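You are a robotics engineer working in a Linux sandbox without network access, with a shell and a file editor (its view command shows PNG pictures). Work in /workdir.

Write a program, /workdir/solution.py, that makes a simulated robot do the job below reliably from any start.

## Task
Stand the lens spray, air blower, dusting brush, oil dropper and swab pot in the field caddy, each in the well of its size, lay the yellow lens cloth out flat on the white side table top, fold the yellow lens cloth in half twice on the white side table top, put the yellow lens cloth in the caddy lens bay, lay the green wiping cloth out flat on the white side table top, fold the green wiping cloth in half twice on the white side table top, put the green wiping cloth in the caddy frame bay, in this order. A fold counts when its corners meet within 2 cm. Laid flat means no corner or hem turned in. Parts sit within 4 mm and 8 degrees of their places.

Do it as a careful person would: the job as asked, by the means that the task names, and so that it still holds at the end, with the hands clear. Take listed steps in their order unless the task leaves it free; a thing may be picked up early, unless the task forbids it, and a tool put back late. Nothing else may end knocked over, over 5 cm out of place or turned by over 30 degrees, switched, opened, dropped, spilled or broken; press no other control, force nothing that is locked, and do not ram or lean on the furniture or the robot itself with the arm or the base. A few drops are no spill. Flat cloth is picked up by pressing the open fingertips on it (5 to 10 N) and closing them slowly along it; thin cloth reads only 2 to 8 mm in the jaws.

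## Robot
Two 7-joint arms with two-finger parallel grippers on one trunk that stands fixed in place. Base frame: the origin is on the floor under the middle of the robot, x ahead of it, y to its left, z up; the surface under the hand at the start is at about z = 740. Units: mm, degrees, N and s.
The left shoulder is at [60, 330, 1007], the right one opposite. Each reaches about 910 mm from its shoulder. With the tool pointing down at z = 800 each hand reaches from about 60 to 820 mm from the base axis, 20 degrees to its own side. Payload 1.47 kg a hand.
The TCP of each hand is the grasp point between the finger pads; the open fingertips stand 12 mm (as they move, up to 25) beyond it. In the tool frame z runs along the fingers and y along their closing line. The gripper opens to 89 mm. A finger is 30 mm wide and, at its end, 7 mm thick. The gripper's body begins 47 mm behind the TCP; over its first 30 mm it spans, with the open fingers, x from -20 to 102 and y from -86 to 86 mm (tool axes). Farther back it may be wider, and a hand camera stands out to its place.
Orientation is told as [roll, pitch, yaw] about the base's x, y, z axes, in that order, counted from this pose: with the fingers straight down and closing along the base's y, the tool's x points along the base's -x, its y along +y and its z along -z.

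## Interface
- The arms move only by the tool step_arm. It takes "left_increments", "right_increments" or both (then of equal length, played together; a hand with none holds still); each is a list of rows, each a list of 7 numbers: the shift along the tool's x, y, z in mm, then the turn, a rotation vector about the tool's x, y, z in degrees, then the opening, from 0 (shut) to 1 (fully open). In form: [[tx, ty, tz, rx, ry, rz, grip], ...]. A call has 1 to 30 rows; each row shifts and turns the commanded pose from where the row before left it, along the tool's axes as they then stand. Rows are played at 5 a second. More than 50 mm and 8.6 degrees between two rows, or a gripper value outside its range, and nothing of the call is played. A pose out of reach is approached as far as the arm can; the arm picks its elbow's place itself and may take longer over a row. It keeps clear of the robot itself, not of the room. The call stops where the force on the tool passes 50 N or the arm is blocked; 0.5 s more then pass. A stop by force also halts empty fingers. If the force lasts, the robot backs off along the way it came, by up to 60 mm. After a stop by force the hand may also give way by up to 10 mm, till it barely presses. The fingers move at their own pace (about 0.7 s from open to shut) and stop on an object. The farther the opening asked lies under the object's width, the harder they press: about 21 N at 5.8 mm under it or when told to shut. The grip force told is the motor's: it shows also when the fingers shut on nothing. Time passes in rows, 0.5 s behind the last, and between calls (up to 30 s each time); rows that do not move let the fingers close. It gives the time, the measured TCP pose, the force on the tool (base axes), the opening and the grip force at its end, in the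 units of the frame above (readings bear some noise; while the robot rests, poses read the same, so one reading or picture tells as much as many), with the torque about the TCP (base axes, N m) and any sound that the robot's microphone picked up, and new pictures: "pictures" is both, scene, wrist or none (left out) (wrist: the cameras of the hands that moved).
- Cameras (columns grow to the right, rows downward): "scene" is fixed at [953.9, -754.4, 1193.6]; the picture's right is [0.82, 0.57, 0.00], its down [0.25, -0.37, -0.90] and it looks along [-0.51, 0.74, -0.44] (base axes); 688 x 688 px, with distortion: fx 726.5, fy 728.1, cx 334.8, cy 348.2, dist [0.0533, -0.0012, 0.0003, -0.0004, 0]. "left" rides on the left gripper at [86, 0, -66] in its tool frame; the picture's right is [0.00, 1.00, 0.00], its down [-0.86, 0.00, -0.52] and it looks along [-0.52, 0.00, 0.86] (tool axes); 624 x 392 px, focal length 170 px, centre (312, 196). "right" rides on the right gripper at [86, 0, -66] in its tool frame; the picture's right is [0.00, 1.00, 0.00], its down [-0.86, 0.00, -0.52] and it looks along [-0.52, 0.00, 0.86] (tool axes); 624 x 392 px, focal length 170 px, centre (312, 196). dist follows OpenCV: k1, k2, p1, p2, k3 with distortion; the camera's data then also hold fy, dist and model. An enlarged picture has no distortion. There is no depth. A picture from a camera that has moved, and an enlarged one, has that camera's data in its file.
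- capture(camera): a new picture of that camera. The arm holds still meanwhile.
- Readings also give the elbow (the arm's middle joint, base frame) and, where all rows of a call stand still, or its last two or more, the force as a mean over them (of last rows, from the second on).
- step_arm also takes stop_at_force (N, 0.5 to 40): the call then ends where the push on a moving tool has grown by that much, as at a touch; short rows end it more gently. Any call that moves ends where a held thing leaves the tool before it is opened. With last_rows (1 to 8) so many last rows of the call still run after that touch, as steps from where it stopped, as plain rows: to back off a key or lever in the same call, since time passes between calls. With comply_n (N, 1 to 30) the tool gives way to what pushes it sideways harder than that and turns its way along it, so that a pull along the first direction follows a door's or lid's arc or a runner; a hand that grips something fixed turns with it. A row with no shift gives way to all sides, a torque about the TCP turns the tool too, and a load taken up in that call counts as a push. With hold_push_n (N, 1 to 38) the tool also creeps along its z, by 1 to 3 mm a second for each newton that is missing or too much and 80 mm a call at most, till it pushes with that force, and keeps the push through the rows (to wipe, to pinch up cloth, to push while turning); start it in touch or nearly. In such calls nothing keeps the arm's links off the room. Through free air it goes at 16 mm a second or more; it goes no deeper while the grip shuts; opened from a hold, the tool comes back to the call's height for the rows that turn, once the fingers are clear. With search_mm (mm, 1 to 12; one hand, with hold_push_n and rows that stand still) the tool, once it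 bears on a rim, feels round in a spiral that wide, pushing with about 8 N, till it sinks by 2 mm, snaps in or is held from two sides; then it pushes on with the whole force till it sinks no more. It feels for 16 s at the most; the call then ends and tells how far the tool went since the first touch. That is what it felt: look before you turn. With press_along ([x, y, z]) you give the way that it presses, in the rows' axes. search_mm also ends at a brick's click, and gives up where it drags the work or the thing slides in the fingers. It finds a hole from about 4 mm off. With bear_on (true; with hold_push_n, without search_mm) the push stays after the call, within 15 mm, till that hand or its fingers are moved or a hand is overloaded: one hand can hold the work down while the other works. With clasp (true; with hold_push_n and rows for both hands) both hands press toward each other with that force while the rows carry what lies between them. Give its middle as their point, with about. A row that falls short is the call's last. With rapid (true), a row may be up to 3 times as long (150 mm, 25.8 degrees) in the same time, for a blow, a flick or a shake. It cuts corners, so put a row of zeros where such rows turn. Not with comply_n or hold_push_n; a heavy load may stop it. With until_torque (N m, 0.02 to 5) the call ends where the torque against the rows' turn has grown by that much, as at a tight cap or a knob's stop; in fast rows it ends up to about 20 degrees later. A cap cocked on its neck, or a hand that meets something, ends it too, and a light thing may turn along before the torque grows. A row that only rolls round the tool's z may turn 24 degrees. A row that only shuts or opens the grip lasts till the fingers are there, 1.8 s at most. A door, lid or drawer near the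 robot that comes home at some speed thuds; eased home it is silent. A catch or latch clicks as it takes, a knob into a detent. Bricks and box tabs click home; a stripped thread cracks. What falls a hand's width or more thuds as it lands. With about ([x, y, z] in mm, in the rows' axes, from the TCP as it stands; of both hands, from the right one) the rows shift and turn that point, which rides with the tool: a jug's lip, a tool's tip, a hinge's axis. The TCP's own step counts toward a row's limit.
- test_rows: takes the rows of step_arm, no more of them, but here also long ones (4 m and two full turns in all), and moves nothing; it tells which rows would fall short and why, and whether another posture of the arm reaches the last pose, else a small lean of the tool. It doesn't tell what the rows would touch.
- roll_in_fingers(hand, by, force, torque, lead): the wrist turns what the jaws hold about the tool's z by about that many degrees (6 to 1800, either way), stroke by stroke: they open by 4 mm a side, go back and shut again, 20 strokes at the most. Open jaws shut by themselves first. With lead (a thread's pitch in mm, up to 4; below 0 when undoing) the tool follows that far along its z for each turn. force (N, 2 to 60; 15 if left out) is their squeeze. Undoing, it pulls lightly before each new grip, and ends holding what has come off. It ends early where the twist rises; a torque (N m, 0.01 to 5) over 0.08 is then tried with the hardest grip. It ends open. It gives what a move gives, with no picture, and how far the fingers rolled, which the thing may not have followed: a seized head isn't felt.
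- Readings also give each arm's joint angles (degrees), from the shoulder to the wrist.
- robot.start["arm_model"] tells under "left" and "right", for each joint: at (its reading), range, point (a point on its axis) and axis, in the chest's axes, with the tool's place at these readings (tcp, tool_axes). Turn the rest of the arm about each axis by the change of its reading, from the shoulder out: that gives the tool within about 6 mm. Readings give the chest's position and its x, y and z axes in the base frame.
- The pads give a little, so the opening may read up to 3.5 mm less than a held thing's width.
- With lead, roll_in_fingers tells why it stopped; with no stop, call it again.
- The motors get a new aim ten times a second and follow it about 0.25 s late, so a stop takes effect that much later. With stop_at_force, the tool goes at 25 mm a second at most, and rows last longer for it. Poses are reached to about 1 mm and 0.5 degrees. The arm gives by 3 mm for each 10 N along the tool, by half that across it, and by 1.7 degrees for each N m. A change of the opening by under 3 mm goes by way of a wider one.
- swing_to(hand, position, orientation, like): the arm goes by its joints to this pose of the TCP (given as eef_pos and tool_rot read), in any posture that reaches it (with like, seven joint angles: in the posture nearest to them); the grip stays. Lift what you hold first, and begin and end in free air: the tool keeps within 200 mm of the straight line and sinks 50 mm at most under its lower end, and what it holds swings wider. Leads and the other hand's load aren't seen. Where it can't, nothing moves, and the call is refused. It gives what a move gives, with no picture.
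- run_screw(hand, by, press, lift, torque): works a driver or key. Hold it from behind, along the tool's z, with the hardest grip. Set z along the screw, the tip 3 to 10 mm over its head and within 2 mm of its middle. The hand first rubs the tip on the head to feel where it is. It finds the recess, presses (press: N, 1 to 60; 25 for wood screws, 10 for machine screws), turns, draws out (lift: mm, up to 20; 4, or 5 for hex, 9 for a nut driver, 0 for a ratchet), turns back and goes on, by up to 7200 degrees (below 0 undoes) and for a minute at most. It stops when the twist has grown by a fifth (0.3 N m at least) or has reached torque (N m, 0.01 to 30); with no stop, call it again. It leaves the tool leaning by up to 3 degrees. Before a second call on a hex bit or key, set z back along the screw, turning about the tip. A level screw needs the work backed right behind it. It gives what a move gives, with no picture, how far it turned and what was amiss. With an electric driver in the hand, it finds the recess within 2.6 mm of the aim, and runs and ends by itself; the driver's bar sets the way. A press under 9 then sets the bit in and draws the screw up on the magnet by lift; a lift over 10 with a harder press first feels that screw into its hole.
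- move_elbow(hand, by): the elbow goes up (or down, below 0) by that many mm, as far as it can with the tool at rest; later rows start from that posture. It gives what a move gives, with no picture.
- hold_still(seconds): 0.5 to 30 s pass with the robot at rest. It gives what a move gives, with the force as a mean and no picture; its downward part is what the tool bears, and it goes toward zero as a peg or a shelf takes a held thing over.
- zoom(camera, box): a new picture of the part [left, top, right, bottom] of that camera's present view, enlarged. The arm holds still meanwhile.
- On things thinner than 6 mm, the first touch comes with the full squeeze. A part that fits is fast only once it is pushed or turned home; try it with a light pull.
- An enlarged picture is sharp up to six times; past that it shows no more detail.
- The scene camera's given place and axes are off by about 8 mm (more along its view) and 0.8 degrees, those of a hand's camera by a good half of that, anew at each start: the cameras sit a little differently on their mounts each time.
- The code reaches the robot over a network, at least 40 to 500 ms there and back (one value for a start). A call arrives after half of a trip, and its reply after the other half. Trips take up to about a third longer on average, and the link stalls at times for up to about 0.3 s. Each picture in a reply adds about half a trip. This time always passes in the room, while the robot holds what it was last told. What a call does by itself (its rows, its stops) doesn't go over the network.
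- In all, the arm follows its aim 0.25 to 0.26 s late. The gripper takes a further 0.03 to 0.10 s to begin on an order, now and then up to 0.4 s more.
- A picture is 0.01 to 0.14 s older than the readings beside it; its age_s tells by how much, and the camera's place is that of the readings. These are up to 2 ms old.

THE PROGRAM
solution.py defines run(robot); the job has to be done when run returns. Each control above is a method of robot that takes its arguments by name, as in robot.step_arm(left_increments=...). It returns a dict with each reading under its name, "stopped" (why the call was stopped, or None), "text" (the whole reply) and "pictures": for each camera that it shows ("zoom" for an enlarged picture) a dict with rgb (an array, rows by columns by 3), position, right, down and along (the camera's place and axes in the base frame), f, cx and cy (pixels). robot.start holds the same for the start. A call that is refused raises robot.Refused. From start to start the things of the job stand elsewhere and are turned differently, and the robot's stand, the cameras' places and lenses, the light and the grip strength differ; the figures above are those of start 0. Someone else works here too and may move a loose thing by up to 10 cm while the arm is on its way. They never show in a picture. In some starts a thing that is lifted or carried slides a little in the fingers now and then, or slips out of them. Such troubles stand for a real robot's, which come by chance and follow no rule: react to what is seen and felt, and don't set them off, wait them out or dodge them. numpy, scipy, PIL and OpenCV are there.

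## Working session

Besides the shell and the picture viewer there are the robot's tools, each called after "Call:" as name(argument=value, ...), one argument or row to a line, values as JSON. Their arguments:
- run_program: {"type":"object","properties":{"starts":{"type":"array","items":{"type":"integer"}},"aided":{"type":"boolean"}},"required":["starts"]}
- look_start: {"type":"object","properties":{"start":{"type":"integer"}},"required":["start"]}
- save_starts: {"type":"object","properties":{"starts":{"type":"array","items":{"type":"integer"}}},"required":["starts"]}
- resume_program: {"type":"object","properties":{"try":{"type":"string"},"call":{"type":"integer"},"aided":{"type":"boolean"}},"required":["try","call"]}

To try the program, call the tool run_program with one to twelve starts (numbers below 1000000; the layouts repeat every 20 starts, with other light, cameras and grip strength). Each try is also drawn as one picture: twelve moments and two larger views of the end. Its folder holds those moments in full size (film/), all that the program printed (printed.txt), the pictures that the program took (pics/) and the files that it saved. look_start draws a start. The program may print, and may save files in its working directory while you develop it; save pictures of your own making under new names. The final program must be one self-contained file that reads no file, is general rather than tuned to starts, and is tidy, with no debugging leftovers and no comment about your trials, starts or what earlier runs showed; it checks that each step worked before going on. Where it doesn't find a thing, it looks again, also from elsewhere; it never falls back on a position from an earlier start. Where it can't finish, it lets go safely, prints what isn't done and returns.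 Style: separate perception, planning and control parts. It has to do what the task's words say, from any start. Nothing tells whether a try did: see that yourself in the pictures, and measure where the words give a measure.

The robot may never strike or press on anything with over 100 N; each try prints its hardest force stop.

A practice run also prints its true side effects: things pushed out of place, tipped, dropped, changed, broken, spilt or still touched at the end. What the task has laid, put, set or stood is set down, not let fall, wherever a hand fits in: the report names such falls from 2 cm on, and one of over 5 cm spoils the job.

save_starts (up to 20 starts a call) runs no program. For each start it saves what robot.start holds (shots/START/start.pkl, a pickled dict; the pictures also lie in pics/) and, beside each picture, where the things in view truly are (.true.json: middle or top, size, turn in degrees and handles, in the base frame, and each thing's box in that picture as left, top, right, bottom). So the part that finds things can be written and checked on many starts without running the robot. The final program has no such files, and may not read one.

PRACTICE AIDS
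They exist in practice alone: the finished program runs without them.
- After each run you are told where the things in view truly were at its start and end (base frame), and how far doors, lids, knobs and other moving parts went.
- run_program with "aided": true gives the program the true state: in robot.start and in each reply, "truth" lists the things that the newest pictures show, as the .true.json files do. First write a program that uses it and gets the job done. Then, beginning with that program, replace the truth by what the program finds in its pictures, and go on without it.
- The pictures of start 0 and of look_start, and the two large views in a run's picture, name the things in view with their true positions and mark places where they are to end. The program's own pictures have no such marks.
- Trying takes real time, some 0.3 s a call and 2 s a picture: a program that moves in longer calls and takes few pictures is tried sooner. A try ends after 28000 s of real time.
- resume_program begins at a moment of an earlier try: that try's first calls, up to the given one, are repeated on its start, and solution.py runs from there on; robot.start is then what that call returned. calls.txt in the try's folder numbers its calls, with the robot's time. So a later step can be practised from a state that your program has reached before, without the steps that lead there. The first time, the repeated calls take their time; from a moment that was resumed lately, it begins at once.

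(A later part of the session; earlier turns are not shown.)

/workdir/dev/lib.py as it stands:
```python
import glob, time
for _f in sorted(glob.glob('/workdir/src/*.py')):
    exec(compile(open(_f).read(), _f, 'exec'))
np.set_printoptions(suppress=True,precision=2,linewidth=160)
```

```bash
cd /workdir; cat src/e_plan2.py src/d_cloth.py
```

```text
# ======================================================================================
# Planning: the cloths' ways
# ======================================================================================

LAID_Z = 772.0  # the TCP's height with shut fingertips just over the table
CORNER_GAP = 32.0

# Where a hand pinches: its pose, the jaws' gap, and the way toward the finger that stays in place.
Pinch = namedtuple("Pinch", "pose gap anchor")
# Where a cloth was let go last, and where pinches have come up empty since.
Memory = namedtuple("Memory", "held missed")


def pinch_at(xy, heading, gap, anchor=(0.0, 0.0), floor=0.0, tilt=0.0, roll=0.0):
    """A pinch whose fingertips bear on this place; tilted ones do so with a corner."""
    ahead, down = turned(-tilt) @ (-13 * np.sign(tilt), fingertip(gap))
    pose = pose_at(xy - ahead * toward(heading), TABLE_Z + floor + down + 7, heading, tilt, roll)
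    return Pinch(pose, gap, np.array(anchor))


def lane_place(scene, past=0.0, least=-np.inf):
    """A place in the free strip beside the caddy, along which the cloths are laid: so far past the
    table's near edge, and at least so far ahead of the robot."""
    caddy_side = scene.caddy.to_base(box_corners(CADDY_SIZE))[:, 1].max()
    near_edge = scene.table.to_base((-TABLE_SIZE[0] / 2, 0))[0]
    return np.array([max(near_edge + past, least), caddy_side + 162])


def within_reach(hand, pose, tilts=(0, 10, -10, 20, -20, 30, -30, 40)):
    """The pose, tilted by as little more as brings it within reach, or else nearest to that."""
    return max((pose._replace(tilt=pose.tilt + tilt) for tilt in tilts),
               key=lambda trial: min(reach_margin(hand, trial), 8))


def pinches_near(hand, outline, tip, line, heading, margin, scene):
    """The pinch nearest to a tip that has both fingertips on the cloth, the inner one along `line`
    from the outer one: at each tilt at which the hand can get there, the most upright first."""
    finger = (CORNER_GAP / 2 + 3.5) * toward(line)
    spots = outline.points[length(outline.points - tip) < 70]
    spots = spots[(np.minimum(outline.depth(spots + finger), outline.depth(spots - finger)) >= margin)
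                  & over_table(scene.table, spots, 25)]
    if not len(spots):
        return []
    spot = spots[length(spots - tip).argmin()]
    if spot[1] > scene.table.origin[1] + TABLE_SIZE[1] / 2 - 95:
        return []
    in_caddy = (abs(scene.caddy.to_local(spot)) < CADDY_SIZE / 2).all()
    pinch, blocks = pinch_at(spot, heading, CORNER_GAP, toward(line), CADDY_FLOOR * in_caddy), scene.blocks()
    poses = [pinch.pose._replace(tilt=tilt) for tilt in (0, 10, -10, 20, -20, 30, -30)]
    return [pinch._replace(pose=pose) for pose in poses if is_free(hand, pose, CORNER_GAP, blocks)]


def is_free(hand, pose, gap, blocks):
    """Whether a hand can get to a pinch and has nothing but cloth between its fingers."""
    return reach_margin(hand, pose) >= 8 and all(clearance(pose, each, blocks) >= 6 for each in (gap, gap / 2, 0))


def wider_pinch(hand, pinch, scene):
    """A second try at a tip: wider, farther in, and with both fingers sweeping. None if there is no room."""
    pose = shifted_by(pinch.pose, 9 * pinch.anchor)
    return Pinch(pose, 44.0, np.zeros(2)) if is_free(hand, pose, 44.0, scene.blocks()) else None


def is_near(tip, places):
    return any(length(tip.place - place) < 55 for place in places)


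def tip_worth(tip, memory):
    """The log of the odds that a tip is a corner that can be pinched."""
    return np.log(tip.likely + 0.02) - sum(1.5 * is_near(tip, [place]) for place in memory.missed)


def pair_worth(outline, a, b, memory):
    """The log of the odds that two tips are neighbouring corners; less if they have just been held."""
    span, along = length(a.place - b.place), unit(b.place - a.place)
    across = (outline.points[::7] - a.place) @ turned(90) @ along
    beyond = min((across > 8).mean(), (across < -8).mean())
    facing = max(a.inward @ along, -b.inward @ along)
    again = is_near(a, memory.held) and is_near(b, memory.held)
    return (tip_worth(a, memory) + tip_worth(b, memory) + (min(span, CLOTH_SIDE) - 165) / 60 - again
            - 0.3 * max(span - CLOTH_SIDE - 8, 0) - 8 * beyond - 5 * max(facing - 0.87, 0))


def trails_toward_robot(outline, left, right):
    """Whether a cloth held at these places trails toward the robot once the hands stand side by side."""
    return (outline.middle - left) @ turned(90) @ (left - right) > 0


def plan_pair(outline, scene, memory, luck):
    """A Pinch for each hand, at the two tips by which the cloth is best hung out, or None."""
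    heaped, choices = outline.area < 0.5 * CLOTH_SIDE ** 2, []
    for left, right in itertools.permutations(outline.tips(), 2):
        heading, worth = wrap(bearing(left.place - right.place) - 90), pair_worth(outline, left, right, memory)
        if abs(heading) < 110 and length(left.place - right.place) > 130 and (worth > -1.6 or not heaped):
            worth += trails_toward_robot(outline, left.place, right.place) - abs(heading) / 250
            choices.append((worth + luck(), heading, left.place, right.place))
    for worth, heading, left, right in sorted(choices, key=lambda choice: -choice[0]):
        options = [pinches_near(hand, outline, tip, heading + side, heading, 13 if heaped else 9, scene)
                   for hand, tip, side in (("left", left, -90), ("right", right, 90))]
        for pair in sorted(itertools.product(*options), key=lambda two: sum(one.pose.tilt ** 2 for one in two)):
            if arms_apart({hand: pinch.pose for hand, pinch in zip(HANDS, pair)}):
                note('  pair', left, right, worth, 'best', max(c[0] for c in choices), 'h', heading, [p.pose.tilt for p in pair])
                return dict(zip(HANDS, pair))
    return None


def plan_single(outline, scene, memory, luck):
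    """A Pinch for one hand, at a tip of the cloth if one can be got at, else farther in, or None."""
    tips = sorted(outline.tips(), key=lambda tip: is_near(tip, memory.held) - tip_worth(tip, memory) - luck())
    inner = sorted(outline.points[::max(outline.area // 12, 1)], key=lambda _: luck())
    for tip in tips + [Tip(place, outline.middle - place, 0.0) for place in inner]:
        for turn, hand in itertools.product((0, 45, -45, 90), HANDS):
            line = bearing(tip.inward) + turn
            heading = easy_heading(hand, tip.place, line + 90, 180)
            for pinch in pinches_near(hand, outline, tip.place, line, heading, 13, scene):
                note('  single', hand, tip.place)
                return {hand: pinch}
    return None


def middle_of(poses):
    return np.mean([pose.pos[:2] for pose in poses.values()], axis=0)


def moved(poses, middle, z, turn=0.0):
    """The poses of hands that hold a cloth, moved as one to have their middle there, and turned."""
    return {hand: pose_at(middle + turned(turn) @ (pose.pos[:2] - middle_of(poses)), z,
                          pose.heading + turn, pose.tilt, pose.roll) for hand, pose in poses.items()}


def leant_forward(poses):
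    """Hands that are side by side, with their fingers pointed as far ahead as their reach needs."""
    trials = [{hand: pose._replace(roll=pose.roll - np.sign(pose.heading) * lean)
               for hand, pose in poses.items()} for lean in range(0, 36, 3)]
    return max(trials, key=lambda trial: min(12, *(reach_margin(*each) for each in trial.items())))


def carried(poses, middle, z, turn=0.0, span=None, tilted=0.0):
    """The hands moved, set this far apart, and left with this share of their tilt or as much as their
    reach needs. Close hands lean their wrists apart."""
    result = {}
    for hand, pose in moved(poses, middle, z, turn).items():
        arm = pose.pos[:2] - middle if span is None else unit(pose.pos[:2] - middle) * span / 2
        roll = -unit(arm) @ toward(pose.heading + 90) * (1 - tilted) * np.clip((80 - length(arm)) / 3, 0, 12)
        result[hand] = within_reach(hand, pose_at(middle + arm, z, pose.heading, tilted * pose.tilt, roll))
    return result


def edge_run(scene, drop, end):
    """The places and heights by which a cloth that hangs `drop` under the TCP is let down beside the
    table and drawn up over its edge, to `end` past that. The edge combs its corners out behind it."""
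    low = TABLE_Z + drop - 70
    stations = ((-35, TABLE_Z + drop + 50), (-35, low), (20, max(low - 40, 805)), (0.75 * drop, 793), (end, LAID_Z - 2))
    return [(lane_place(scene, past), z) for past, z in stations]


def homeward_run(scene):
    """The places and heights by which a hanging cloth is laid toward the robot. The run begins nearly
    level, so that the hem is drawn out behind."""
    end = lane_place(scene, 30, 345)
    stations = ((700 - end[0], 1040), (700 - end[0], 995), (265, 965), (40, 785), (0, LAID_Z - 2))
    return [(end + (before, 0), z) for before, z in stations]


def plan_halving(outline):
    """Pinches at the middles of a flat cloth's near and far edges."""
    near, far = np.add(outline.middle_line(0.0), (0.0, 1.7))
    inward, heading = 14.0 * unit(far - near), bearing(far - near)
    tilt = within_reach("right", pose_at(far - inward, 905, heading), (0, 10, 15, 20)).tilt
    return {"left": pinch_at(near + inward, heading, 34.0, tilt=tilt / 2),
            "right": pinch_at(far - inward, heading, 34.0, tilt=tilt)}


def short_run(end, way, floor=0.0):
    """The places and heights by which a cloth that hangs by its middle line is laid along this bearing."""
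    stations = ((200, 905), (200, 886), (128, 862), (30, 787), (0, LAID_Z - 2))
    return [(end - before * toward(way), z + floor) for before, z in stations]


def side_by_side(left, right, gap, tilts, anchor=(0.0, 0.0), roll=0.0):
    """Pinches at two places close to each other. The wrists lean apart."""
    across = unit(left - right)
    return {"left": pinch_at(left, bearing(across), gap, anchor, tilt=-tilts[0], roll=-roll),
            "right": pinch_at(right, bearing(-across), gap, anchor, tilt=-tilts[1], roll=roll)}


def plan_quartering(outline):
    """Pinches at the middles of a halved cloth's long edges."""
    fold, hems = outline.middle_line(90.0)
    across = unit(hems - fold)
    return side_by_side(hems - 16 * across, fold + 10 * across, 56.0, (25, 15))


def plan_evening(outline):
    """A pinch with a finger on each side of a quartered cloth's loose corners, on its far left."""
    tip, inward = outline.corner_toward(toward(45))
    return {"left": pinch_at(tip + 5 * inward, bearing(-inward), 80.0)}


def plan_lifting(outline, inner=20.0, gap=40.0, roll=2.0, half=50.0):
    """Pinches at both ends of a quartered cloth's near edge, its last fold. The inner fingers stay in
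    place on the cloth, and the outer ones sweep all its layers up against them."""
    near, far = outline.middle_line(0.0)
    inward = unit(far - near)
    middle, across = near + (inner - gap / 2) * inward, half * turned(90) @ inward
    return side_by_side(middle + across, middle - across, gap, (33, 6), inward, roll)


def bay_run(scene, cloth):
    """The places and heights by which a hanging, quartered cloth is drawn over the far wall of its bay."""
    stations = ((112, 935), (108, 915), (85, 900), (60, 880), (-28, 797), (-51, LAID_Z + CADDY_FLOOR + 2))
    return [(scene.caddy.to_base(np.add(cloth.bay, (x, 10))), z) for x, z in stations]


# ======================================================================================
# Perception: the cloths
# ======================================================================================

# A point that juts out of an outline, the way in from it, and how likely it is a bare corner of the cloth.
Tip = namedtuple("Tip", "place inward likely")


class Outline:
    """The shape that a cloth shows from above, with its brightness, on a 1 mm grid from `origin` on."""

    def __init__(self, contour, grey, origin):
        self.mask = cv2.drawContours(np.zeros(grey.shape, np.uint8), [contour], 0, 1, -1)
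        self.grey, self.origin, self.rim = grey, origin, contour[:, 0, ::-1] + origin
        self.points = np.argwhere(self.mask) + origin
        self.middle, self.area = self.points.mean(axis=0), len(self.points)
        self._depths = cv2.distanceTransform(self.mask, cv2.DIST_L2, 5)
        box = cv2.minAreaRect(self.rim.astype(np.float32))
        self.box, self.size = cv2.boxPoints(box).astype(float), np.sort(box[1])

    def _at(self, image, points):
        cells = np.moveaxis(np.asarray(points) - self.origin, -1, 0)
        return ndimage.map_coordinates(image, cells, order=1)

    def depth(self, points):
        """How far inside the outline each point lies."""
        return self._at(self._depths, points)

    def openings(self, radius):
        """The outline's inner angle at each point of its rim, judged within this radius."""
        disc = (length(plane_grid((-radius,) * 2, (radius + 1,) * 2, 1.0, 0.0)) <= radius) * 1.0
        return 360 * self._at(cv2.filter2D(self.mask.astype(np.float32), -1, disc / disc.sum()), self.rim)

    def creases(self, points):
        """How fast the cloth's brightness changes at these points, in per cent a millimetre."""
        inner = (self._depths > 3.5).astype(np.float32)
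        light, weight = (cv2.GaussianBlur(image, (0, 0), 2.5) for image in (np.log(self.grey + 4) * inner, inner))
        return 100 * self._at(np.hypot(*np.gradient(light / np.maximum(weight, 1e-3))), points)

    def tips(self):
        """A bare corner is square and evenly lit; where a fold juts out, a crease runs into the tip."""
        near, far = self.openings(16), self.openings(36)
        inner = self.points[self.depth(self.points) > 5]
        jutting, creases, tips = 165.0 - (near + far) / 2, self.creases(inner), []
        while jutting.max() > 0 and len(tips) < 10:
            index = jutting.argmax()
            place = self.rim[index]
            close = creases[length(inner - place) < 18]
            doubt = (0.067 * (abs(near[index] - 100) + abs(far[index] - 94))
                     + 0.8 * np.log(np.percentile(close, 90) + 0.1 if len(close) > 5 else 4.0))
            inward = unit(self.points[length(self.points - place) < 30].mean(axis=0) - place)
            tips.append(Tip(place, inward, float(1 / (1 + np.exp(doubt - 3.2)))))
            jutting[length(self.rim - place) < 40] = 0.0
        return tips

    def corners(self):
        """Where the sides meet, if each goes on as it runs some way short of the corner."""
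        corners = []
        for index, corner in enumerate(self.box):
            ways = unit(self.box[[index - 1, index - 3]] - corner)
            rim = (self.rim - corner) @ ways.T
            lines = []
            for along, inward in (rim.T, rim.T[::-1]):
                side = (along > 40) & (along < 125) & (inward < self.size[0] / 2)
                lines.append(np.polyfit(along[side], inward[side], 1) if side.sum() > 9 else (0, 0))
            (slope_a, offset_a), (slope_b, offset_b) = np.clip(lines, (-0.2, 0), (0.2, 30))
            corners.append(corner + np.linalg.solve([[-slope_a, 1], [1, -slope_b]],
                                                    [offset_a, offset_b]) @ ways)
        return np.array(corners)

    def corner_gaps(self):
        """How much is missing of each corner."""
        corners = self.corners()
        return length(self.rim[:, None] - corners).min(axis=0) * (self.depth(corners) == 0)

    def middle_line(self, way):
        """The two ends of the line that halves the outline and runs most nearly along this bearing."""
        middles = (self.box + np.roll(self.box, 1, axis=0)) / 2
        middle = middles.mean(axis=0)
        along = max(unit(middles - middle), key=lambda each: each @ toward(way))
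        ends = (self.rim[abs((self.rim - middle) @ turned(90) @ along) < 25] - middle) @ along
        return [middle + np.median(ends[side * ends > 0]) * along for side in (-1, 1)]

    def corner_toward(self, way):
        """The tip of the corner that points most nearly this way, and the diagonal from it inward."""
        index = (self.box @ way).argmax()
        inward = unit(self.box[index - 2] - self.box[index])
        along = self.points @ inward
        end = self.points[along < along.min() + 20].mean(axis=0)
        return end + (along.min() + 3 - end @ inward) * inward, inward

    def is_flat(self):
        return (self.size[0] > CLOTH_SIDE - 10 and self.area > 0.925 * CLOTH_SIDE ** 2
                and self.corner_gaps().max() < 12)

    def is_halved(self):
        return (abs(self.size - (CLOTH_SIDE / 2, CLOTH_SIDE)).max() < 14
                and self.area > 0.92 * self.size.prod())

    def is_quartered(self):
        return abs(self.size - CLOTH_SIDE / 2).max() < 22 and self.area > 0.8 * self.size.prod()


def over_table(table, points, margin):
    return (abs(table.to_local(points)) < TABLE_SIZE / 2 - margin).all(axis=-1)


def find_cloth(views, cloth, table):
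    """Roughly where a cloth lies on the table, as its middle and radius, or None."""
    points = table_grid(table, TABLE_Z + 10)
    seen = sum(view.sample(view.free, points) for view in views)
    votes = sum(view.sample(view.paint(cloth.colour) * view.free, points) for view in views)
    labels, count = ndimage.label(votes > 0.5 * np.maximum(seen, 1.0))
    patch = max((points[labels == label, :2] for label in range(1, count + 1)), key=len, default=[])
    if len(patch) < 120:
        return None
    return patch.mean(axis=0), float(np.percentile(length(patch - patch.mean(axis=0)), 90))


def find_outline(view, cloth, table, place):
    """A cloth's outline round a place seen from above (or None), and whether all of it shows."""
    grid = plane_grid(place[:2] - 330, place[:2] + 330, 1.0, place[2])
    mask = (view.sample(view.paint(cloth.colour), grid) > 0.5) & over_table(table, grid, -20)
    mask = cv2.morphologyEx(mask.astype(np.uint8), cv2.MORPH_CLOSE, np.ones((3, 3)))
    contours, _ = cv2.findContours(mask, cv2.RETR_EXTERNAL, cv2.CHAIN_APPROX_NONE)
    contour = max(contours, key=cv2.contourArea, default=None)
    if contour is None or cv2.contourArea(contour) < 2000:
        return None, False
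    shown = ndimage.binary_erosion(view.sample(view.free, grid) > 0.99, np.ones((7, 7)))
    whole = bool(shown[contour[:, 0, 1], contour[:, 0, 0]].all())
    return Outline(contour, view.sample(view.grey, grid), grid[0, 0, :2]), whole
```

```bash
cd /workdir; cat src/f_arms.py src/i_job.py; cat dev/whole.py dev/lab2.py
```

```text
# ======================================================================================
# Control: the arms
# ======================================================================================

ROW_SHIFT, ROW_TURN, ROWS_A_CALL = 48.0, 8.3, 30
LEFT_LEAN = (22.0, 56.0)  # keeps the left elbow away from the wall beside the table


class Arms:
    """Moves the hands from Pose to Pose and takes their cameras' pictures."""

    def __init__(self, robot):
        self.robot, self.reply = robot, robot.start
        self.models = {hand: ArmModel(robot.start, hand) for hand in HANDS}
        self.mounts = {hand: np.zeros(6) for hand in HANDS}
        self.gap = {hand: FULL_GAP for hand in HANDS}
        self.aim, self.pose = {}, {}
        for hand in HANDS:
            self._take_reading(hand)

    def _take_reading(self, hand):
        """Goes on from where the hand is measured to be. The wrist joint tells the heading's lap."""
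        pos, axes = self.aim[hand] = read_pose(self.reply, hand)
        wrist = self.joints(hand)[6] * (1 if hand == "left" else -1)
        about = bearing(pos - SHOULDER[hand]) + wrist
        heading, dip, roll = Rotation.from_matrix(axes).as_euler("ZYX", degrees=True)
        self.pose[hand] = Pose(pos, about + wrap(heading - about), -dip, wrap(roll - 180.0))

    def _follow_reading(self, hand):
        """Keeps the believed command near the readings, so that small misses don't add up."""
        (pos, axes), (read_pos, read_axes) = self.aim[hand], read_pose(self.reply, hand)
        turn = Rotation.from_matrix(axes.T @ read_axes).as_rotvec()
        if length(read_pos - pos) > 8.0 or length(turn) > np.radians(3.0):
            self._take_reading(hand)
        else:
            self.aim[hand] = (pos + 0.25 * (read_pos - pos),
                              axes @ Rotation.from_rotvec(0.25 * turn).as_matrix())

    def position(self, hand):
        return np.array(self.reply[hand + "_eef_pos"], float)

    def lifted(self, hand, z):
        """The hand's present pose, raised to this height if it is lower; a long arm draws back for it."""
        pose = raised(self.pose[hand], max(self.pose[hand].pos[2], z))
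        back = 5 * unit((SHOULDER[hand] - pose.pos)[:2])
        while 0 < reach_margin(hand, shifted_by(pose, back)) - reach_margin(hand, pose) and reach_margin(hand, pose) < 8:
            pose = shifted_by(pose, back)
        return pose

    def force(self, hand):
        return np.array(self.reply[hand + "_force"], float)

    def joints(self, hand):
        return np.array(self.reply[hand + "_joint angles"], float)

    def opening(self, hand):
        return float(self.reply[hand + "_finger_gap"])

    def play(self, tracks, **options):
        """Plays equally long lists of (Pose, gap), one for each hand. Gives the reason of a stop, if any."""
        while any(tracks.values()):
            count, rows = ROWS_A_CALL, {}
            if "left" in tracks:
                count = self._mind_left_elbow([pose for pose, _ in tracks["left"][:count]])
            for hand, track in tracks.items():
                pos, axes = self.aim[hand]
                rows[hand + "_increments"] = []
                for pose, gap in track[:count]:
                    shift = axes.T @ (pose.pos - pos)
                    turn = Rotation.from_matrix(axes.T @ tool_axes(*pose[1:]))
                    turn = turn.as_rotvec(degrees=True)
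                    shift *= min(1.0, ROW_SHIFT / max(length(shift), 1e-9))
                    turn *= min(1.0, ROW_TURN / max(length(turn), 1e-9))
                    rows[hand + "_increments"].append(np.r_[shift, turn, gap / FULL_GAP].tolist())
                    pos = pos + axes @ shift
                    axes = axes @ Rotation.from_rotvec(turn, degrees=True).as_matrix()
                self.aim[hand], self.pose[hand], self.gap[hand] = (pos, axes), pose, gap
            self.reply = self.robot.step_arm(**rows, **options)
            fell_short = re.search(r"out of reach.*?row (\d+)", self.reply["text"])
            count = int(fell_short[1]) if fell_short else count
            for hand in tracks:
                if self.reply["stopped"] or fell_short or "hold_push_n" in options:
                    self._take_reading(hand)
                else:
                    self._follow_reading(hand)
            if self.reply["stopped"]:
                return self.reply["stopped"]
            tracks = {hand: track[count:] for hand, track in tracks.items()}
        return None

    def follow(self, routes, gap=None, step=44.0, eased=False, rest=0, **options):
        """Takes each hand through its list of poses, in step with the other one."""
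        keys = np.array([[np.hstack(pose) for pose in (self.pose[hand], *route)]
                         for hand, route in routes.items()])
        legs = np.diff(keys, axis=1)
        effort = np.maximum(length(legs[..., :3]) / step, length(legs[..., 3:]) / 7.8).max(axis=0)
        if eased:
            marks = np.r_[0.0, np.cumsum(effort + 1e-6)]
            count = int(np.ceil(marks[-1] * np.pi / 2))
            times = marks[-1] * (1 - np.cos(np.pi * np.arange(1, count + 1) / count)) / 2
        else:
            marks = np.r_[0.0, np.cumsum(np.maximum(np.ceil(effort), 1))]
            times = np.arange(1, marks[-1] + 1)
        times = np.r_[times, [marks[-1]] * rest]
        tracks = {}
        for hand, key in zip(routes, keys):
            states = np.array([np.interp(times, marks, column) for column in key.T]).T
            opening = self.gap[hand] if gap is None else gap
            tracks[hand] = [(Pose(state[:3], *state[3:]), opening) for state in states]
        return self.play(tracks, **options)

    def go(self, hand, *poses, **options):
        return self.follow({hand: poses}, **options)

    def set_gaps(self, hands, gap, rows=1, **options):
        """Opens or shuts the fingers evenly over so many rows."""
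        return self.play({hand: [(self.pose[hand], float(value))
                                 for value in np.linspace(self.gap[hand], gap, rows + 1)[1:]]
                          for hand in hands}, **options)

    def reached(self, hand, pose, within=6.0):
        return length(self.position(hand) - pose.pos) < within

    def _mind_left_elbow(self, poses):
        """Sets the left elbow so that it keeps its lean; gives for how many of these poses it will."""
        low, high = LEFT_LEAN
        for may_set in (True, False):
            leans = self.models["left"].leans_along(self.joints("left"), poses)
            strays = (leans < min(low, leans[0] - 3)) | (leans > max(high, leans[0] + 3))
            if not strays.any():
                return len(poses)
            if may_set:
                self.lean_elbow("left", np.clip(leans[0] + (low + high - leans.min() - leans.max()) / 2,
                                                low + 3, high - 3))
        return max(int(strays.argmax()) - 1, 2)

    def lean_elbow(self, hand, goal):
        model, angles = self.models[hand], self.joints(hand)
        overturned = hand == "left" and angles[1] > 0 and angles[0] > 0
        if overturned:
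            angles = wrap(angles * (1, -1, 1, 1, 1, 1, 1) + (180, 0, 180, 0, 0, 0, 0))
        lean, wanted = model.lean(angles), model.with_lean(angles, goal)
        if lean < 10 or overturned: note('  lean', hand, lean, goal, model.lean(wanted), overturned)
        if lean < 10 or overturned:
            self._swing(hand, wanted)
        elif abs(lean - model.lean(wanted)) > 4:
            elbows = [model.links(each)[0][3] for each in (angles, wanted)]
            self.reply = self.robot.move_elbow(hand=hand, by=float(elbows[1][2] - elbows[0][2]))

    def untwist_right_arm(self):
        """Brings the right arm back to its plain posture if it has begun to wind up. Needs free air."""
        angles, pose = self.joints("right"), self.pose["right"]
        ahead = bearing(pose.pos - SHOULDER["right"])
        if abs(self.models["right"].lean(angles)) > 12 or max(abs(angles[2]), abs(angles[4])) > 70:
            note('  untwist', angles)
            self._swing("right", np.array([ahead, 0, 0, 120, 0, 70, ahead - pose.heading]))

    def _swing(self, hand, like):
        try:
            self.reply = self.robot.swing_to(hand=hand, position=self.reply[hand + "_eef_pos"],
                                             orientation=self.reply[hand + "_tool_rot"],
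                                             like=like.tolist())
        except self.robot.Refused:
            return
        self._take_reading(hand)

    def views(self):
        """The hand pictures that came with the last reply."""
        return [View(picture, hand, self.reply, self.mounts)
                for hand, picture in self.reply["pictures"].items() if hand in HANDS]

    def look(self, hand, points=None):
        """A new picture of a hand's camera, enlarged to frame the points if any are given."""
        if points is None:
            picture = self.robot.capture(camera=hand)["pictures"][hand]
        else:
            box = framing_box(*read_pose(self.reply, hand), points)
            picture = self.robot.zoom(camera=hand, box=box)["pictures"]["zoom"]
        return View(picture, hand, self.reply, self.mounts)




# ======================================================================================
# The job
# ======================================================================================

def clear_hands(arms, lookout, tools):
    """Sets down whatever a hand still holds, and parks both hands."""
    for hand in HANDS:
        if arms.gap[hand] < arms.opening(hand) - 1.0:
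            tools.give_up_load(hand)
    lookout.visit(FULL_GAP / 2, "none", **PARK)


def run(robot):
    arms = Arms(robot)
    lookout = Lookout(arms)
    tools, cloths = ToolWork(arms, lookout), ClothWork(arms, lookout)
    steps = [("look over the table", lookout.first_look),
             ("stand the five tools in their wells", tools.stand_in_wells)]
    steps += [(f"lay flat, fold and stow the {cloth.name}", functools.partial(cloths.stow, cloth))
              for cloth in CLOTHS]
    try:
        while steps:
            steps[0][1]()
            print("Done:", steps.pop(0)[0])
    except (Trouble, robot.Refused) as trouble:
        print("Stopped:", trouble)
        for name, _ in steps:
            print("Not done:", name)
    clear_hands(arms, lookout, tools)
import sys; sys.path.insert(0,'/workdir/dev')
from harness import *
def body(robot):
    lib.FOLDING_TRIES=2; lib.LAYING_TRIES=10
    lib.run(robot)
def run(robot): wrapped(robot,body)
from exp import *
def cur():
    return [c for c in CLOTHS if harness.SPY.T.get(c.name,{}).get('lies_open',0)>.4][0]
def tilted(xy,heading,tilt,gap):
    """pinch whose lowest fingertip corner bears at xy"""
    t=np.radians(tilt); tip=fingertip(gap); ahead=tip*np.sin(t)-np.sign(t)*13*np.cos(t); down=tip*np.cos(t)+13*abs(np.sin(t))
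    return Pinch(pose_at(xy-ahead*toward(heading),TABLE_Z+down+7,heading,tilt),gap,np.zeros(2))
def ends(o):
    m=o.edge_middles(); F=m[m[:,0].argmax()]; N=m[m[:,0].argmin()]; u=unit(F-N)
    rim=o.rim[abs((o.rim-N)@turned(90)@u)<25]; d=(rim-N)@u; N=N+u*np.median(d[d<60]); F=F+u*(np.median(d[d>60])-length(F-m[m[:,0].argmin()]))
    return F,N,u
def pinch_only(w,hand,pin,push,hover=860,peekat=None):
    arms=w.arms
    arms.go(hand,arms.lifted(hand,900),raised(shifted_by(pin.pose,60*toward(pin.pose.heading)*(hand=='left')),900),gap=pin.gap)
    arms.go(hand,raised(pin.pose,815),rest=2)
    if peekat is not None: peek(arms,hand,peekat,80)
    arms.go(hand,raised(pin.pose,pin.pose.pos[2]+12),pin.pose,rest=1,step=20)
    note('at',arms.position(hand)-pin.pose.pos,arms.force(hand))
    arms.set_gaps([hand],pin.gap,3,hold_push_n=push)
    if peekat is not None: peek(arms,hand,peekat,60)
    gaps=[*np.linspace(pin.gap,8,int(pin.gap/5)+1)[1:],0.,0.,0.,0.]
    arms.play({hand:[(shifted_by(arms.pose[hand],pin.anchor*(pin.gap-max(g,2))/2),g) for g in gaps]},hold_push_n=push)
    note('pinched',hand,arms.opening(hand),arms.position(hand))
def lay_y(w,c,way=-1,peeks=True,st=((250,905),(250,890),(150,862),(40,785),(0,772)),endy=-75):
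    arms=w.arms; P=w.held(HANDS); mid=np.mean([p.pos[:2] for p in P.values()],axis=0); end=np.array([mid[0]-20,lane_place(w.scene)[1]+endy])
    K=lambda xy,z:{h:pose_at(p.pos[:2]+xy-mid,z,*p[1:]) for h,p in P.items()}
    w.move(K(mid,850),K(mid,905),step=30,rest=2); look_t(arms,c,'hang','left')
    if peeks: scene_peek(arms.robot,np.r_[mid,840],130)
    w.move(K(end-(0,way*st[0][0]),st[0][1]),step=30,rest=2)
    w.move(*(K(end-(0,way*b),z) for b,z in st[1:]),step=30)
    w.release(HANDS,20.); w.place=end-(0,way*60)
def e3(w,c,o,lift=45,gapF=50.,gapN=70.,tF=-15,tN=-25,pushN=4,peeks=True,**k):
    arms=w.arms; F,N,u=ends(o); h=bearing(u); note('ends',F,N)
    w.lookout.free_hand('right'); pinch_only(w,'right',tilted(F-10*u,h,tF,gapF),8.)
    arms.go('right',raised(arms.pose['right'],arms.pose['right'].pos[2]+lift),step=15,rest=1)
    pinch_only(w,'left',tilted(N+16*u,h-180,tN,gapN),pushN,peekat=N+20*u if peeks else None)
    lay_y(w,c,peeks=peeks,**k); o=w.look(c); note('RESULT %.0f/%.0f'%(spread(c),spread(c,3))); return o
def single_edge(w,c,o,t0=-30,rel=57,early=70,gap=62.,inset=11,peeks=False,end=260):
    arms=w.arms; F,N,u=ends(o); h=bearing(u); note('ends',F,N)
    w.lookout.free_hand('right'); pinch_only(w,'right',tilted(F-inset*u,h,t0,gap),8.); p=arms.pose['right']; P=F-inset*u
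    lift=[pose_at(P-b*u,z,h,t0+t*early/70) for b,z,t in ((0,783,12),(8,813,32),(30,853,55),(55,893,70),(65,960,70))]
    run=[pose_at(pl,max(z,774),90,t0+rel) for pl,z in edge_run(w.scene,185,end)]
    w.move(*({'right':q} for q in lift+[pose_at(lane_place(w.scene,60,400),975,30,t0+rel),run[0]]),rest=3); look_t(arms,c,'hang')
    if peeks:
        for q in run[1:]: w.move({'right':q},step=32); scene_peek(arms.robot,np.r_[run[1].pos[:2]+(60,0),800],170)
    else: w.move(*({'right':q} for q in run[1:]),step=32)
    w.release(['right'],18.); w.place=run[-1].pos[:2]+(-75,10); o=w.look(c); note('RESULT %.0f/%.0f'%(spread(c),spread(c,3))); return o
def clamp_carry(w,c,o,depth,gap,tilt,push):
    arms=w.arms; tip,inward=o.corner_toward(toward(135))
    if not w.pinch({'right':pinch_at(tip+depth*inward,bearing(inward),gap,tilt=tilt)},push=push): return
    look_t(arms,c,'pinched'); p=arms.pose['right']; lift,run=plan_bay_run(w.scene,c,p._replace(tilt=0.))
    back=lambda q:shifted_by(q,-max(depth-12,0)*toward(w.scene.caddy.angle-47))
    run=[back(q) for q in run]
    w.move(*({'right':q} for q in lift),rest=3); look_t(arms,c,'hang')
    w.move(*({'right':q} for q in run),step=32); w.release(['right'],18.); look_t(arms,c,'unpatted')
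    w.pat(shifted_by(run[-1],8*toward(run[-1].heading))); w.place=w.scene.caddy.to_base(c.bay); return w.look(c)
def try_pinch(w,c,xy,heading,tilt,gap,push,hand='right',lift=25,rate=5,roll=0.,undo=True):
    arms=w.arms; pin=pinch_at(xy,heading,gap,tilt=tilt); p=pin.pose._replace(roll=roll)
    arms.go(hand,raised(arms.pose[hand],max(arms.pose[hand].pos[2],815)),raised(p,815),raised(p,p.pos[2]+12),p,gap=gap,rest=1)
    arms.set_gaps([hand],gap,3,hold_push_n=push)
    arms.play({hand:[(arms.pose[hand],g) for g in [*np.linspace(gap,8,int(gap/rate)+1)[1:],0,0,0,0]]},hold_push_n=push)
    g=arms.opening(hand); q=arms.pose[hand]
    if lift:
        arms.go(hand,raised(q,q.pos[2]+lift),step=15,rest=1); peek(arms,hand,np.r_[xy+8*toward(heading),755],30); g2=arms.opening(hand)
    note('TRY',tilt,gap,push,'gap',g,g2 if lift else '')
    if undo:
        arms.go(hand,raised(q,q.pos[2]+2),step=15); arms.set_gaps([hand],0.,1,hold_push_n=4.)
        arms.play({hand:[(arms.pose[hand],g) for g in np.linspace(5,gap+6,12)]},hold_push_n=4.)
        arms.go(hand,raised(arms.pose[hand],815))
def slip_test(w,c,o,push,gap,tl,tr,inset,rate=5,seq=0):
    arms=w.arms; fold,hems=o.middle_line(90.); a=unit(hems-fold); C0=tc(c)
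    P={'left':pinch_at(hems-inset*a,bearing(a),gap,tilt=tl),'right':pinch_at(fold+10*a,bearing(-a),gap,tilt=tr)}
    w.press_on(P,push); G=[*np.linspace(gap,8,int(gap/rate)+1)[1:],0,0,0,0]
    if seq:
        arms.play({'right':[(arms.pose['right'],g) for g in G]},hold_push_n=push)
        if seq>1: arms.go('right',raised(arms.pose['right'],arms.pose['right'].pos[2]+seq))
        arms.set_gaps(['left'],gap,3,hold_push_n=push); arms.play({'left':[(arms.pose['left'],g) for g in G]},hold_push_n=push)
    else: arms.play({h:[(arms.pose[h],g) for g in G] for h in HANDS},hold_push_n=push)
    arms.look('left'); note('MOVED',(push,gap,tl,tr,inset,rate,seq),[arms.opening(h) for h in HANDS],np.round(tc(c)-C0)[:,:2].astype(int))
```

```bash
cd /workdir; ls; ls -d tries/080* 2>/dev/null || ls -d */080* ; cat dev/exp.py | head -150; cat dev/rs.py | head -80
```

```text
dev
pics
runs
shots
solution.py
src
start0
viz
runs/080_start180
runs/080_start181
runs/080_start183
runs/080_start184
runs/080_start185
runs/080_start186
runs/080_start188
runs/080_start190
runs/080_start192
runs/080_start194
runs/080_start195
runs/080_start197
from rs import *
import glob
def variant(base,V):
    n=max(int(d.split('/')[-1][:3]) for d in glob.glob('/workdir/runs/[0-9]*'))
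    return V[min(n-base,len(V)-1)]
def look_t(arms,c,label,hand='right'):
    arms.look(hand); note(label,'sp %.0f/%.0f'%(spread(c),spread(c,3)),true_state(c))
def iron(w,o,hand='right',push=8):
    arms=w.arms; b=o.box[np.argsort(o.box[:,0])][2:]; b=b[np.argsort(b[:,1])]; u=unit(b[1]-b[0]); inw=turned(90)@u
    for s in np.linspace(22,length(b[1]-b[0])-22,6):
        p=pose_at(b[0]+s*u+8*inw,PINCH_Z+20,bearing(u))
        arms.go(hand,raised(p,max(arms.pose[hand].pos[2],800)) if s>23 else raised(p,900),p,gap=0.)
        arms.go(hand,raised(p,762),stop_at_force=push); arms.go(hand,raised(p,800))
def quarter(w,c,o,gap=40.,inset=16,tilt=45,skew=0,push=8,log=True,slow=1.,early=0):
    arms=w.arms; m=o.edge_middles(); f=m[m[:,0].argmax()]; inw=unit(o.box.mean(0)-f)
    if not w.pinch({'right':Pinch(pose_at(f+inset*inw,PINCH_Z+(gap>50)*3,bearing(-inw)),gap,np.zeros(2))},push=push): return
    pose=arms.pose['right']; run=[p._replace(tilt=tilt,heading=90+skew,pos=p.pos+(0,0,0)) for p in plan_quarter_run(w.scene)]
    if early: w.glide(*[pose_at(pose.pos[:2]+d*inw,768+h,pose.heading,min(t,early)) for d,h,t in ((0,15,12),(8,45,32),(30,85,55),(55,125,70),(65,172,70))],run[0],rest=1)
    else: w.glide(pose_at(pose.pos[:2]+10*inw,850,pose.heading,.3*tilt),pose_at(pose.pos[:2]+40*inw,940,.7*pose.heading+.3*(90+skew),.8*tilt),run[0],rest=1,step=44*slow)
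    if log: look_t(arms,c,'hang')
    w.glide(*run[1:],step=35*slow)
    w.release(['right'],20.); w.place=run[-1].pos[:2]-(64,0); o=w.look(c); note('RESULT %.0f/%.0f'%(spread(c),spread(c,3))); return o
def leaned(pose,way,ang):
    """fingers trail behind a hand that moves along way"""
    R=Rotation.from_rotvec(np.radians(ang)*np.r_[toward(way+90),0]).as_matrix()@tool_axes(*pose[1:])
    h,d,r=Rotation.from_matrix(R).as_euler('ZYX',degrees=True)
    return Pose(pose.pos,pose.heading+wrap(h-pose.heading),-d,wrap(r-180))
def quarter2(w,c,o,gap=62.,inset=16,tilt=52,early=70,lean=0,st=((245,935),(220,905),(135,865),(30,788),(0,774)),head=90):
    arms=w.arms; m=o.edge_middles(); f=m[m[:,0].argmax()]; inw=unit(o.box.mean(0)-f)
    if not w.pinch({'right':Pinch(pose_at(f+inset*inw,PINCH_Z+2,bearing(-inw)),gap,np.zeros(2))},push=8): return
    pose=arms.pose['right']; end=plan_quarter_run(w.scene)[-1].pos[:2]+(-5,0)
    run=[leaned(pose_at(end-(b,0),z+lean*.3*(z<780),head,tilt),0,lean*k) for (b,z),k in zip(st,(0,.2,.6,1,1))]
    w.glide(*[pose_at(pose.pos[:2]+d*inw,768+h,pose.heading,min(t,early)) for d,h,t in ((0,15,12),(8,45,32),(30,85,55),(55,125,70),(65,172,70))],run[0],rest=1)
    look_t(arms,c,'hang'); w.glide(*run[1:],step=35)
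    w.release(['right'],20.); w.place=end-(64,0); o=w.look(c); note('RESULT %.0f/%.0f'%(spread(c),spread(c,3))); return o
def jog(w,c,o,depth=20,to=24,gap=80.):
    arms=w.arms; i=o.box[:,0].argmin(); u=unit(o.box[i-2]-o.box[i]); tip=tc(c)[:,:2].mean(0); P=tip+(depth-15)*u
    w.lookout.free_hand('right'); p=pose_at(P,800,bearing(u)); arms.go('right',raised(p,900),p,gap=gap); arms.go('right',raised(p,750),stop_at_force=2)
    z0=arms.position('right')[2]+fingertip(0)-fingertip(gap)-fingertip(0)+1.0
    arms.play({'right':[(raised(p,z0+fingertip(g)),g) for g in [*np.linspace(gap,to,8),to,to,*np.linspace(to,gap,4)]]})
    arms.go('right',raised(p,850)); o=w.look(c); note('JOG %.0f/%.0f'%(spread(c),spread(c,3))); return o
def flank(w,c,o,side=-1,inner=34,gap=50,roll=1.5,push=5,way=180):
    arms=w.arms; i=o.box[:,0].argmax(); j=max(((i+1)%4,(i-1)%4),key=lambda k:side*o.box[k][1]); e=(o.box[i]+o.box[j])/2; u=unit(o.box.mean(0)-e)
    near=o.rim[abs((o.rim-e)@turned(90)@u)<15]; e=e+u*((near-e)@u).min()
    H=easy_heading('right',e,bearing(u)+90,180)
    if not sweep(w,'right',e,u,inner=inner,gap=gap,push=push,roll=roll,head=H): return
    look_t(arms,c,'pinched'); p=arms.pose['right']; B=w.scene.caddy.to_base(c.bay); H2=easy_heading('right',B,H+way-bearing(-u)); f=toward(way); end=B+40*f
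    run=[pose_at(end-b*f,z,H2) for b,z in ((115,925),(112,880),(95,860),(20,795),(0,777))]
    w.glide(pose_at(p.pos[:2]+20*u,820,H),pose_at(p.pos[:2]+70*u,900,H),pose_at(p.pos[:2]+70*u,925,H+.2*(H2-H)),run[0],rest=1)
    look_t(arms,c,'hang'); scene_peek(arms.robot,arms.position('right')-(0,0,70),120); w.glide(*run[1:],step=30); w.release(['right'],20.); w.place=B; o=w.look(c); note('BAY %.0f/%.0f'%(spread(c),spread(c,3))); return o
def tipcarry(w,c,o,mode='diag',inner=30,gap=48,roll=3.,push=6,cover=20,tilt=0,way=-133,rel=20.):
    arms=w.arms; i=o.box[:,0].argmin(); u=unit(o.box[i-2]-o.box[i]); C=tc(c)[:,:2]; tip=C.mean(0)
    if mode=='diag': H=wrap(bearing(u)-90); ok=sweep(w,'right',tip,u,inner=inner,gap=gap,push=push,roll=roll,head=H)
    if mode=='side': H=bearing(u); ok=w.pinch({'right':Pinch(pose_at(tip+(cover-15)*u,PINCH_Z+4,H),70.,np.zeros(2))},push=4)
    if not ok: return
    look_t(arms,c,'pinched'); p=arms.pose['right']; B=w.scene.caddy.to_base(c.bay); H2=easy_heading('right',B,H+way-bearing(-u)); f=toward(way); end=B+66*f
    run=[pose_at(end-b*f,z,H2,tilt) for b,z in ((170,970),(165,935),(135,895),(20,795),(0,776))]
    w.glide(pose_at(p.pos[:2]+30*u,830,H),pose_at(p.pos[:2]+110*u,945,H),pose_at(p.pos[:2]+110*u,970,H+.2*(H2-H)),run[0],rest=1)
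    look_t(arms,c,'hang'); scene_peek(arms.robot,arms.position('right')-(0,0,90),130); w.glide(*run[1:],step=30); w.release(['right'],rel); w.place=B; o=w.look(c); note('BAY %.0f/%.0f'%(spread(c),spread(c,3))); return o
from harness import *
import harness, glob
def setup(robot,run):
    L=pickle.load(open(glob.glob(f'/workdir/runs/{run}*')[0]+'/log.pkl','rb'))
    arms=Arms(robot); arms.mounts.update(L['mounts']); lo=Lookout(arms); sc=lo.scene
    T={t['name']:t for t in L['log'][0]['rep']['truth']}; tb=np.array(T['white side table top']['top'][:2])
    sc.table=Frame(tb,0); sc.caddy=Frame(tb+(-22,-275),0); sc.seated=set(TOOLS)
    for h in HANDS: arms.gap[h]=arms.opening(h)
    return arms,lo,ClothWork(arms,lo)
def tc(cloth): return corners(cloth)
def spread(cloth,dim=2):
    C=tc(cloth)[:,:dim]; return max(length(a-b) for a in C for b in C)
def peek(arms,hand,p,r=90):
    p=np.array(p,float); p=np.r_[p,760][:3]
    return arms.look(hand,[p+(a,b,c) for a in(-r,r) for b in(-r,r) for c in(-r/2,r/2)])
def scene_peek(robot,p,r=120):
    pic=robot.start['pictures'].get('scene') or pickle.load(open('/workdir/shots/0/start.pkl','rb'))['pictures']['scene']
    d=np.array(p,float)-pic['position']; z=d@pic['along']; u=pic['cx']+pic['f']*(d@pic['right'])/z; v=pic['cy']+pic['f']*(d@pic['down'])/z; k=pic['f']*r/z
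    robot.zoom(camera='scene',box=[int(max(u-k,0)),int(max(v-k,0)),int(min(u+k,687)),int(min(v+k,687))])
def bull(w,hand,tip,inward,inner=26,gap=44,push=6,both=False,head=None):
    """outer finger on the table beyond tip; inner finger on the cloth"""
    P=tip+inward*(inner-gap/2); H=easy_heading(hand,P,bearing(inward)+90,180) if head is None else head
    return w.pinch({hand:Pinch(pose_at(P,PINCH_Z,H),gap,np.zeros(2) if both else inward)},push=push)
def sweep(w,hand,edge,inward,inner=26,gap=44,push=6,roll=0.,tilt=0.,head=None,anchor=1.):
    """outer finger beyond the edge, lower by roll"""
    H=easy_heading(hand,edge,bearing(inward)+90,180) if head is None else head
    sgn=np.sign(toward(H-90)@-inward)   # +y finger is the outer one
    P=edge+inward*(inner-gap/2)-inward*22*np.sin(np.radians(roll))-toward(H)*22*np.sin(np.radians(tilt))
    return w.pinch({hand:Pinch(pose_at(P,PINCH_Z,H,tilt,sgn*roll),gap,anchor*inward)},push=push)
```

```bash
cd /workdir; cat dev/harness.py | sed -n 1,140p; grep -A8 "STEP even_corners True" runs/080_start180/printed.txt | cut -c1-330
```

```text
import lib, pickle, traceback, os
from lib import *
class Spy:
    def __init__(s,robot):
        s.r=robot; s.start=robot.start; s.Refused=robot.Refused; s.T={}; s.log=[]; s.n=0; s.t=0; s.t0=time.time(); s.note(robot.start,'start',{})
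    def note(s,rep,name,k):
        for t in rep.get('truth',[]): s.T[t['name']]=t
        s.t=rep.get('t',s.t)
        pics={c:{a:b for a,b in p.items() if a!='rgb'} for c,p in rep.get('pictures',{}).items()}
        s.log.append(dict(n=s.n,name=name,args={a:b for a,b in k.items() if 'incre' not in a},rep={a:b for a,b in rep.items() if a not in('pictures','arm_model')},pics=pics))
        if rep.get('stopped') and 'as was asked' not in rep['stopped']: print(f'  [{s.n}] STOP:',rep['stopped'][:160])
        for l in rep['text'].split('\n'):
            if name!='start' and not l.startswith(('left_','right_','chest','t:')) and 'joints allow' not in l and 'stopped in' not in l and 'times; it has' not in l and 'mean' not in l and 'so far' not in l and l.strip(): print(f'  [{s.n}] >',l[:200])
        return rep
    def __getattr__(s,n):
        def f(**k):
            rep=getattr(s.r,n)(**k); s.n+=1
            return s.note(rep,n,k)
        return f
SPY=None
def fmt(a):
    if isinstance(a,(float,np.floating)): return '%.2f'%a
    if isinstance(a,np.ndarray): return str(np.round(a,1).tolist()).replace(' ','')
    if isinstance(a,dict): return ' '.join(f'{k}:{fmt(v)}' for k,v in a.items())
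    if isinstance(a,(tuple,list)): return '('+' '.join(fmt(v) for v in a)+')'
    return str(a)
def note(*a): print(f'[{SPY.n} t{SPY.t:.0f} r{time.time()-SPY.t0:.0f}]',*map(fmt,a))
def truth(thing,n=2): return np.array(SPY.T.get(thing.name,{}).get('centre',[np.nan]*3)[:n])
def truth_tilt(thing): return SPY.T.get(thing.name,{}).get('tilt')
def corners(cloth): return np.array(SPY.T.get(cloth.name,{}).get('own_corners',[[np.nan]*3]*4))
def true_state(cloth):
    t=SPY.T.get(cloth.name)
    return '' if t is None else f"open {t['lies_open']} top {t['top_z']} "+str([[int(v) for v in c] for c in t['own_corners']]).replace(' ','')
def spreads(cloth):
    C=corners(cloth)
    if np.isnan(C).any(): return ''
    D=length(C[:,None]-C); X=length((C[:,None]-C)[...,:2]); t=SPY.T[cloth.name]['lies_open']
    if D.max()<90: return 'SP %.0f/%.0f'%(X.max(),D.max())
    return 'PAIRS %.0f'%np.sort(D,1)[:,1].max() if t<.6 and np.sort(D,1)[:,1].max()<60 else ''
def hang_state(arms):
    if not SPY.T: return ''
    arms.look('right'); c=max(CLOTHS,key=lambda c:corners(c)[:,2].max()); m=(arms.position('left')+arms.position('right'))/2
    return str([[int(v) for v in q] for q in corners(c)-m]).replace(' ','')
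def true_now(arms,c):
    if not SPY.T: return ''
    arms.look('right'); return spreads(c)
lib.true_now=true_now; lib.hang_state=hang_state
lib.spreads=spreads
lib.note,lib.truth,lib.truth_tilt,lib.corners,lib.true_state=note,truth,truth_tilt,corners,true_state
def wrapped(robot,body,quiet=True):
    global SPY
    SPY=Spy(robot); made=[]
    if 'arm_model' not in robot.start: robot.start['arm_model']=pickle.load(open('/workdir/shots/0/start.pkl','rb'))['arm_model']
    robot.start.setdefault('chest position',[0,0,1007.2]); init=Arms.__init__
    def hook(s,r): init(s,r); made.append(s)
    Arms.__init__=hook
    try: body(SPY)
    except Exception: traceback.print_exc(file=__import__('sys').stdout)
    pickle.dump(dict(log=SPY.log,mounts=made[0].mounts if made else None),open('log.pkl','wb'))
    note('END'); print(' '*600)
    if quiet: print(' '*2100)
[173 t371 r898] STEP even_corners True True
[178 t382 r931]   pinched ((8.30 [406.1,47.7,770.0]) (2.00 [392.1,-38.1,767.8]))
  [180] > taken
[180 t387 r961]   hangs [[7,42,-128],[-3,30,-142],[7,28,-145],[4,49,-122]]
[181 t390 r986]   release ((3.00 [394.0,-122.1,777.2]) (2.00 [391.5,-210.6,776.0]))
[184 t402 r1025]   untwist [-113.3,34.2,134.0,145.7,-23.1,56.9,127.3]
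[187 t410 r1034] SEEN yellow 17055 [138.0,145.0] [11.7,13.5,19.4,2.5] open 0.25 top 777.0 [[495,-114,752],[504,-129,747],[512,-129,753],[492,-108,751]] SP 29/29
[188 t410 r1035]   caddy [1.9,-4.9] 0.23 0.20
[188 t410 r1035] STEP put_in_bay True True
--
[275 t608 r1604] STEP even_corners True True
[279 t618 r1636]   pinched ((2.30 [396.7,48.9,771.5]) (4.20 [394.7,-38.4,768.6]))
  [281] > taken
[281 t624 r1688]   hangs [[-49,52,-130],[-34,53,-130],[-33,37,-152],[-34,33,-148]]
[282 t628 r1716]   release ((2.30 [560.0,-130.3,776.9]) (4.10 [561.7,-219.0,777.7]))
[287 t640 r1738] SEEN green 18452 [144.1,147.9] [2.9,14.7,6.6,2.4] open 0.26 top 769.0 [[664,-129,745],[681,-124,746],[688,-152,759],[680,-159,746]] SP 35/36
[288 t640 r1739]   caddy [-2.5,1.9] 1.06 0.34
[288 t640 r1739] STEP put_in_bay True True
Done: lay flat, fold and stow the green wiping cloth
```

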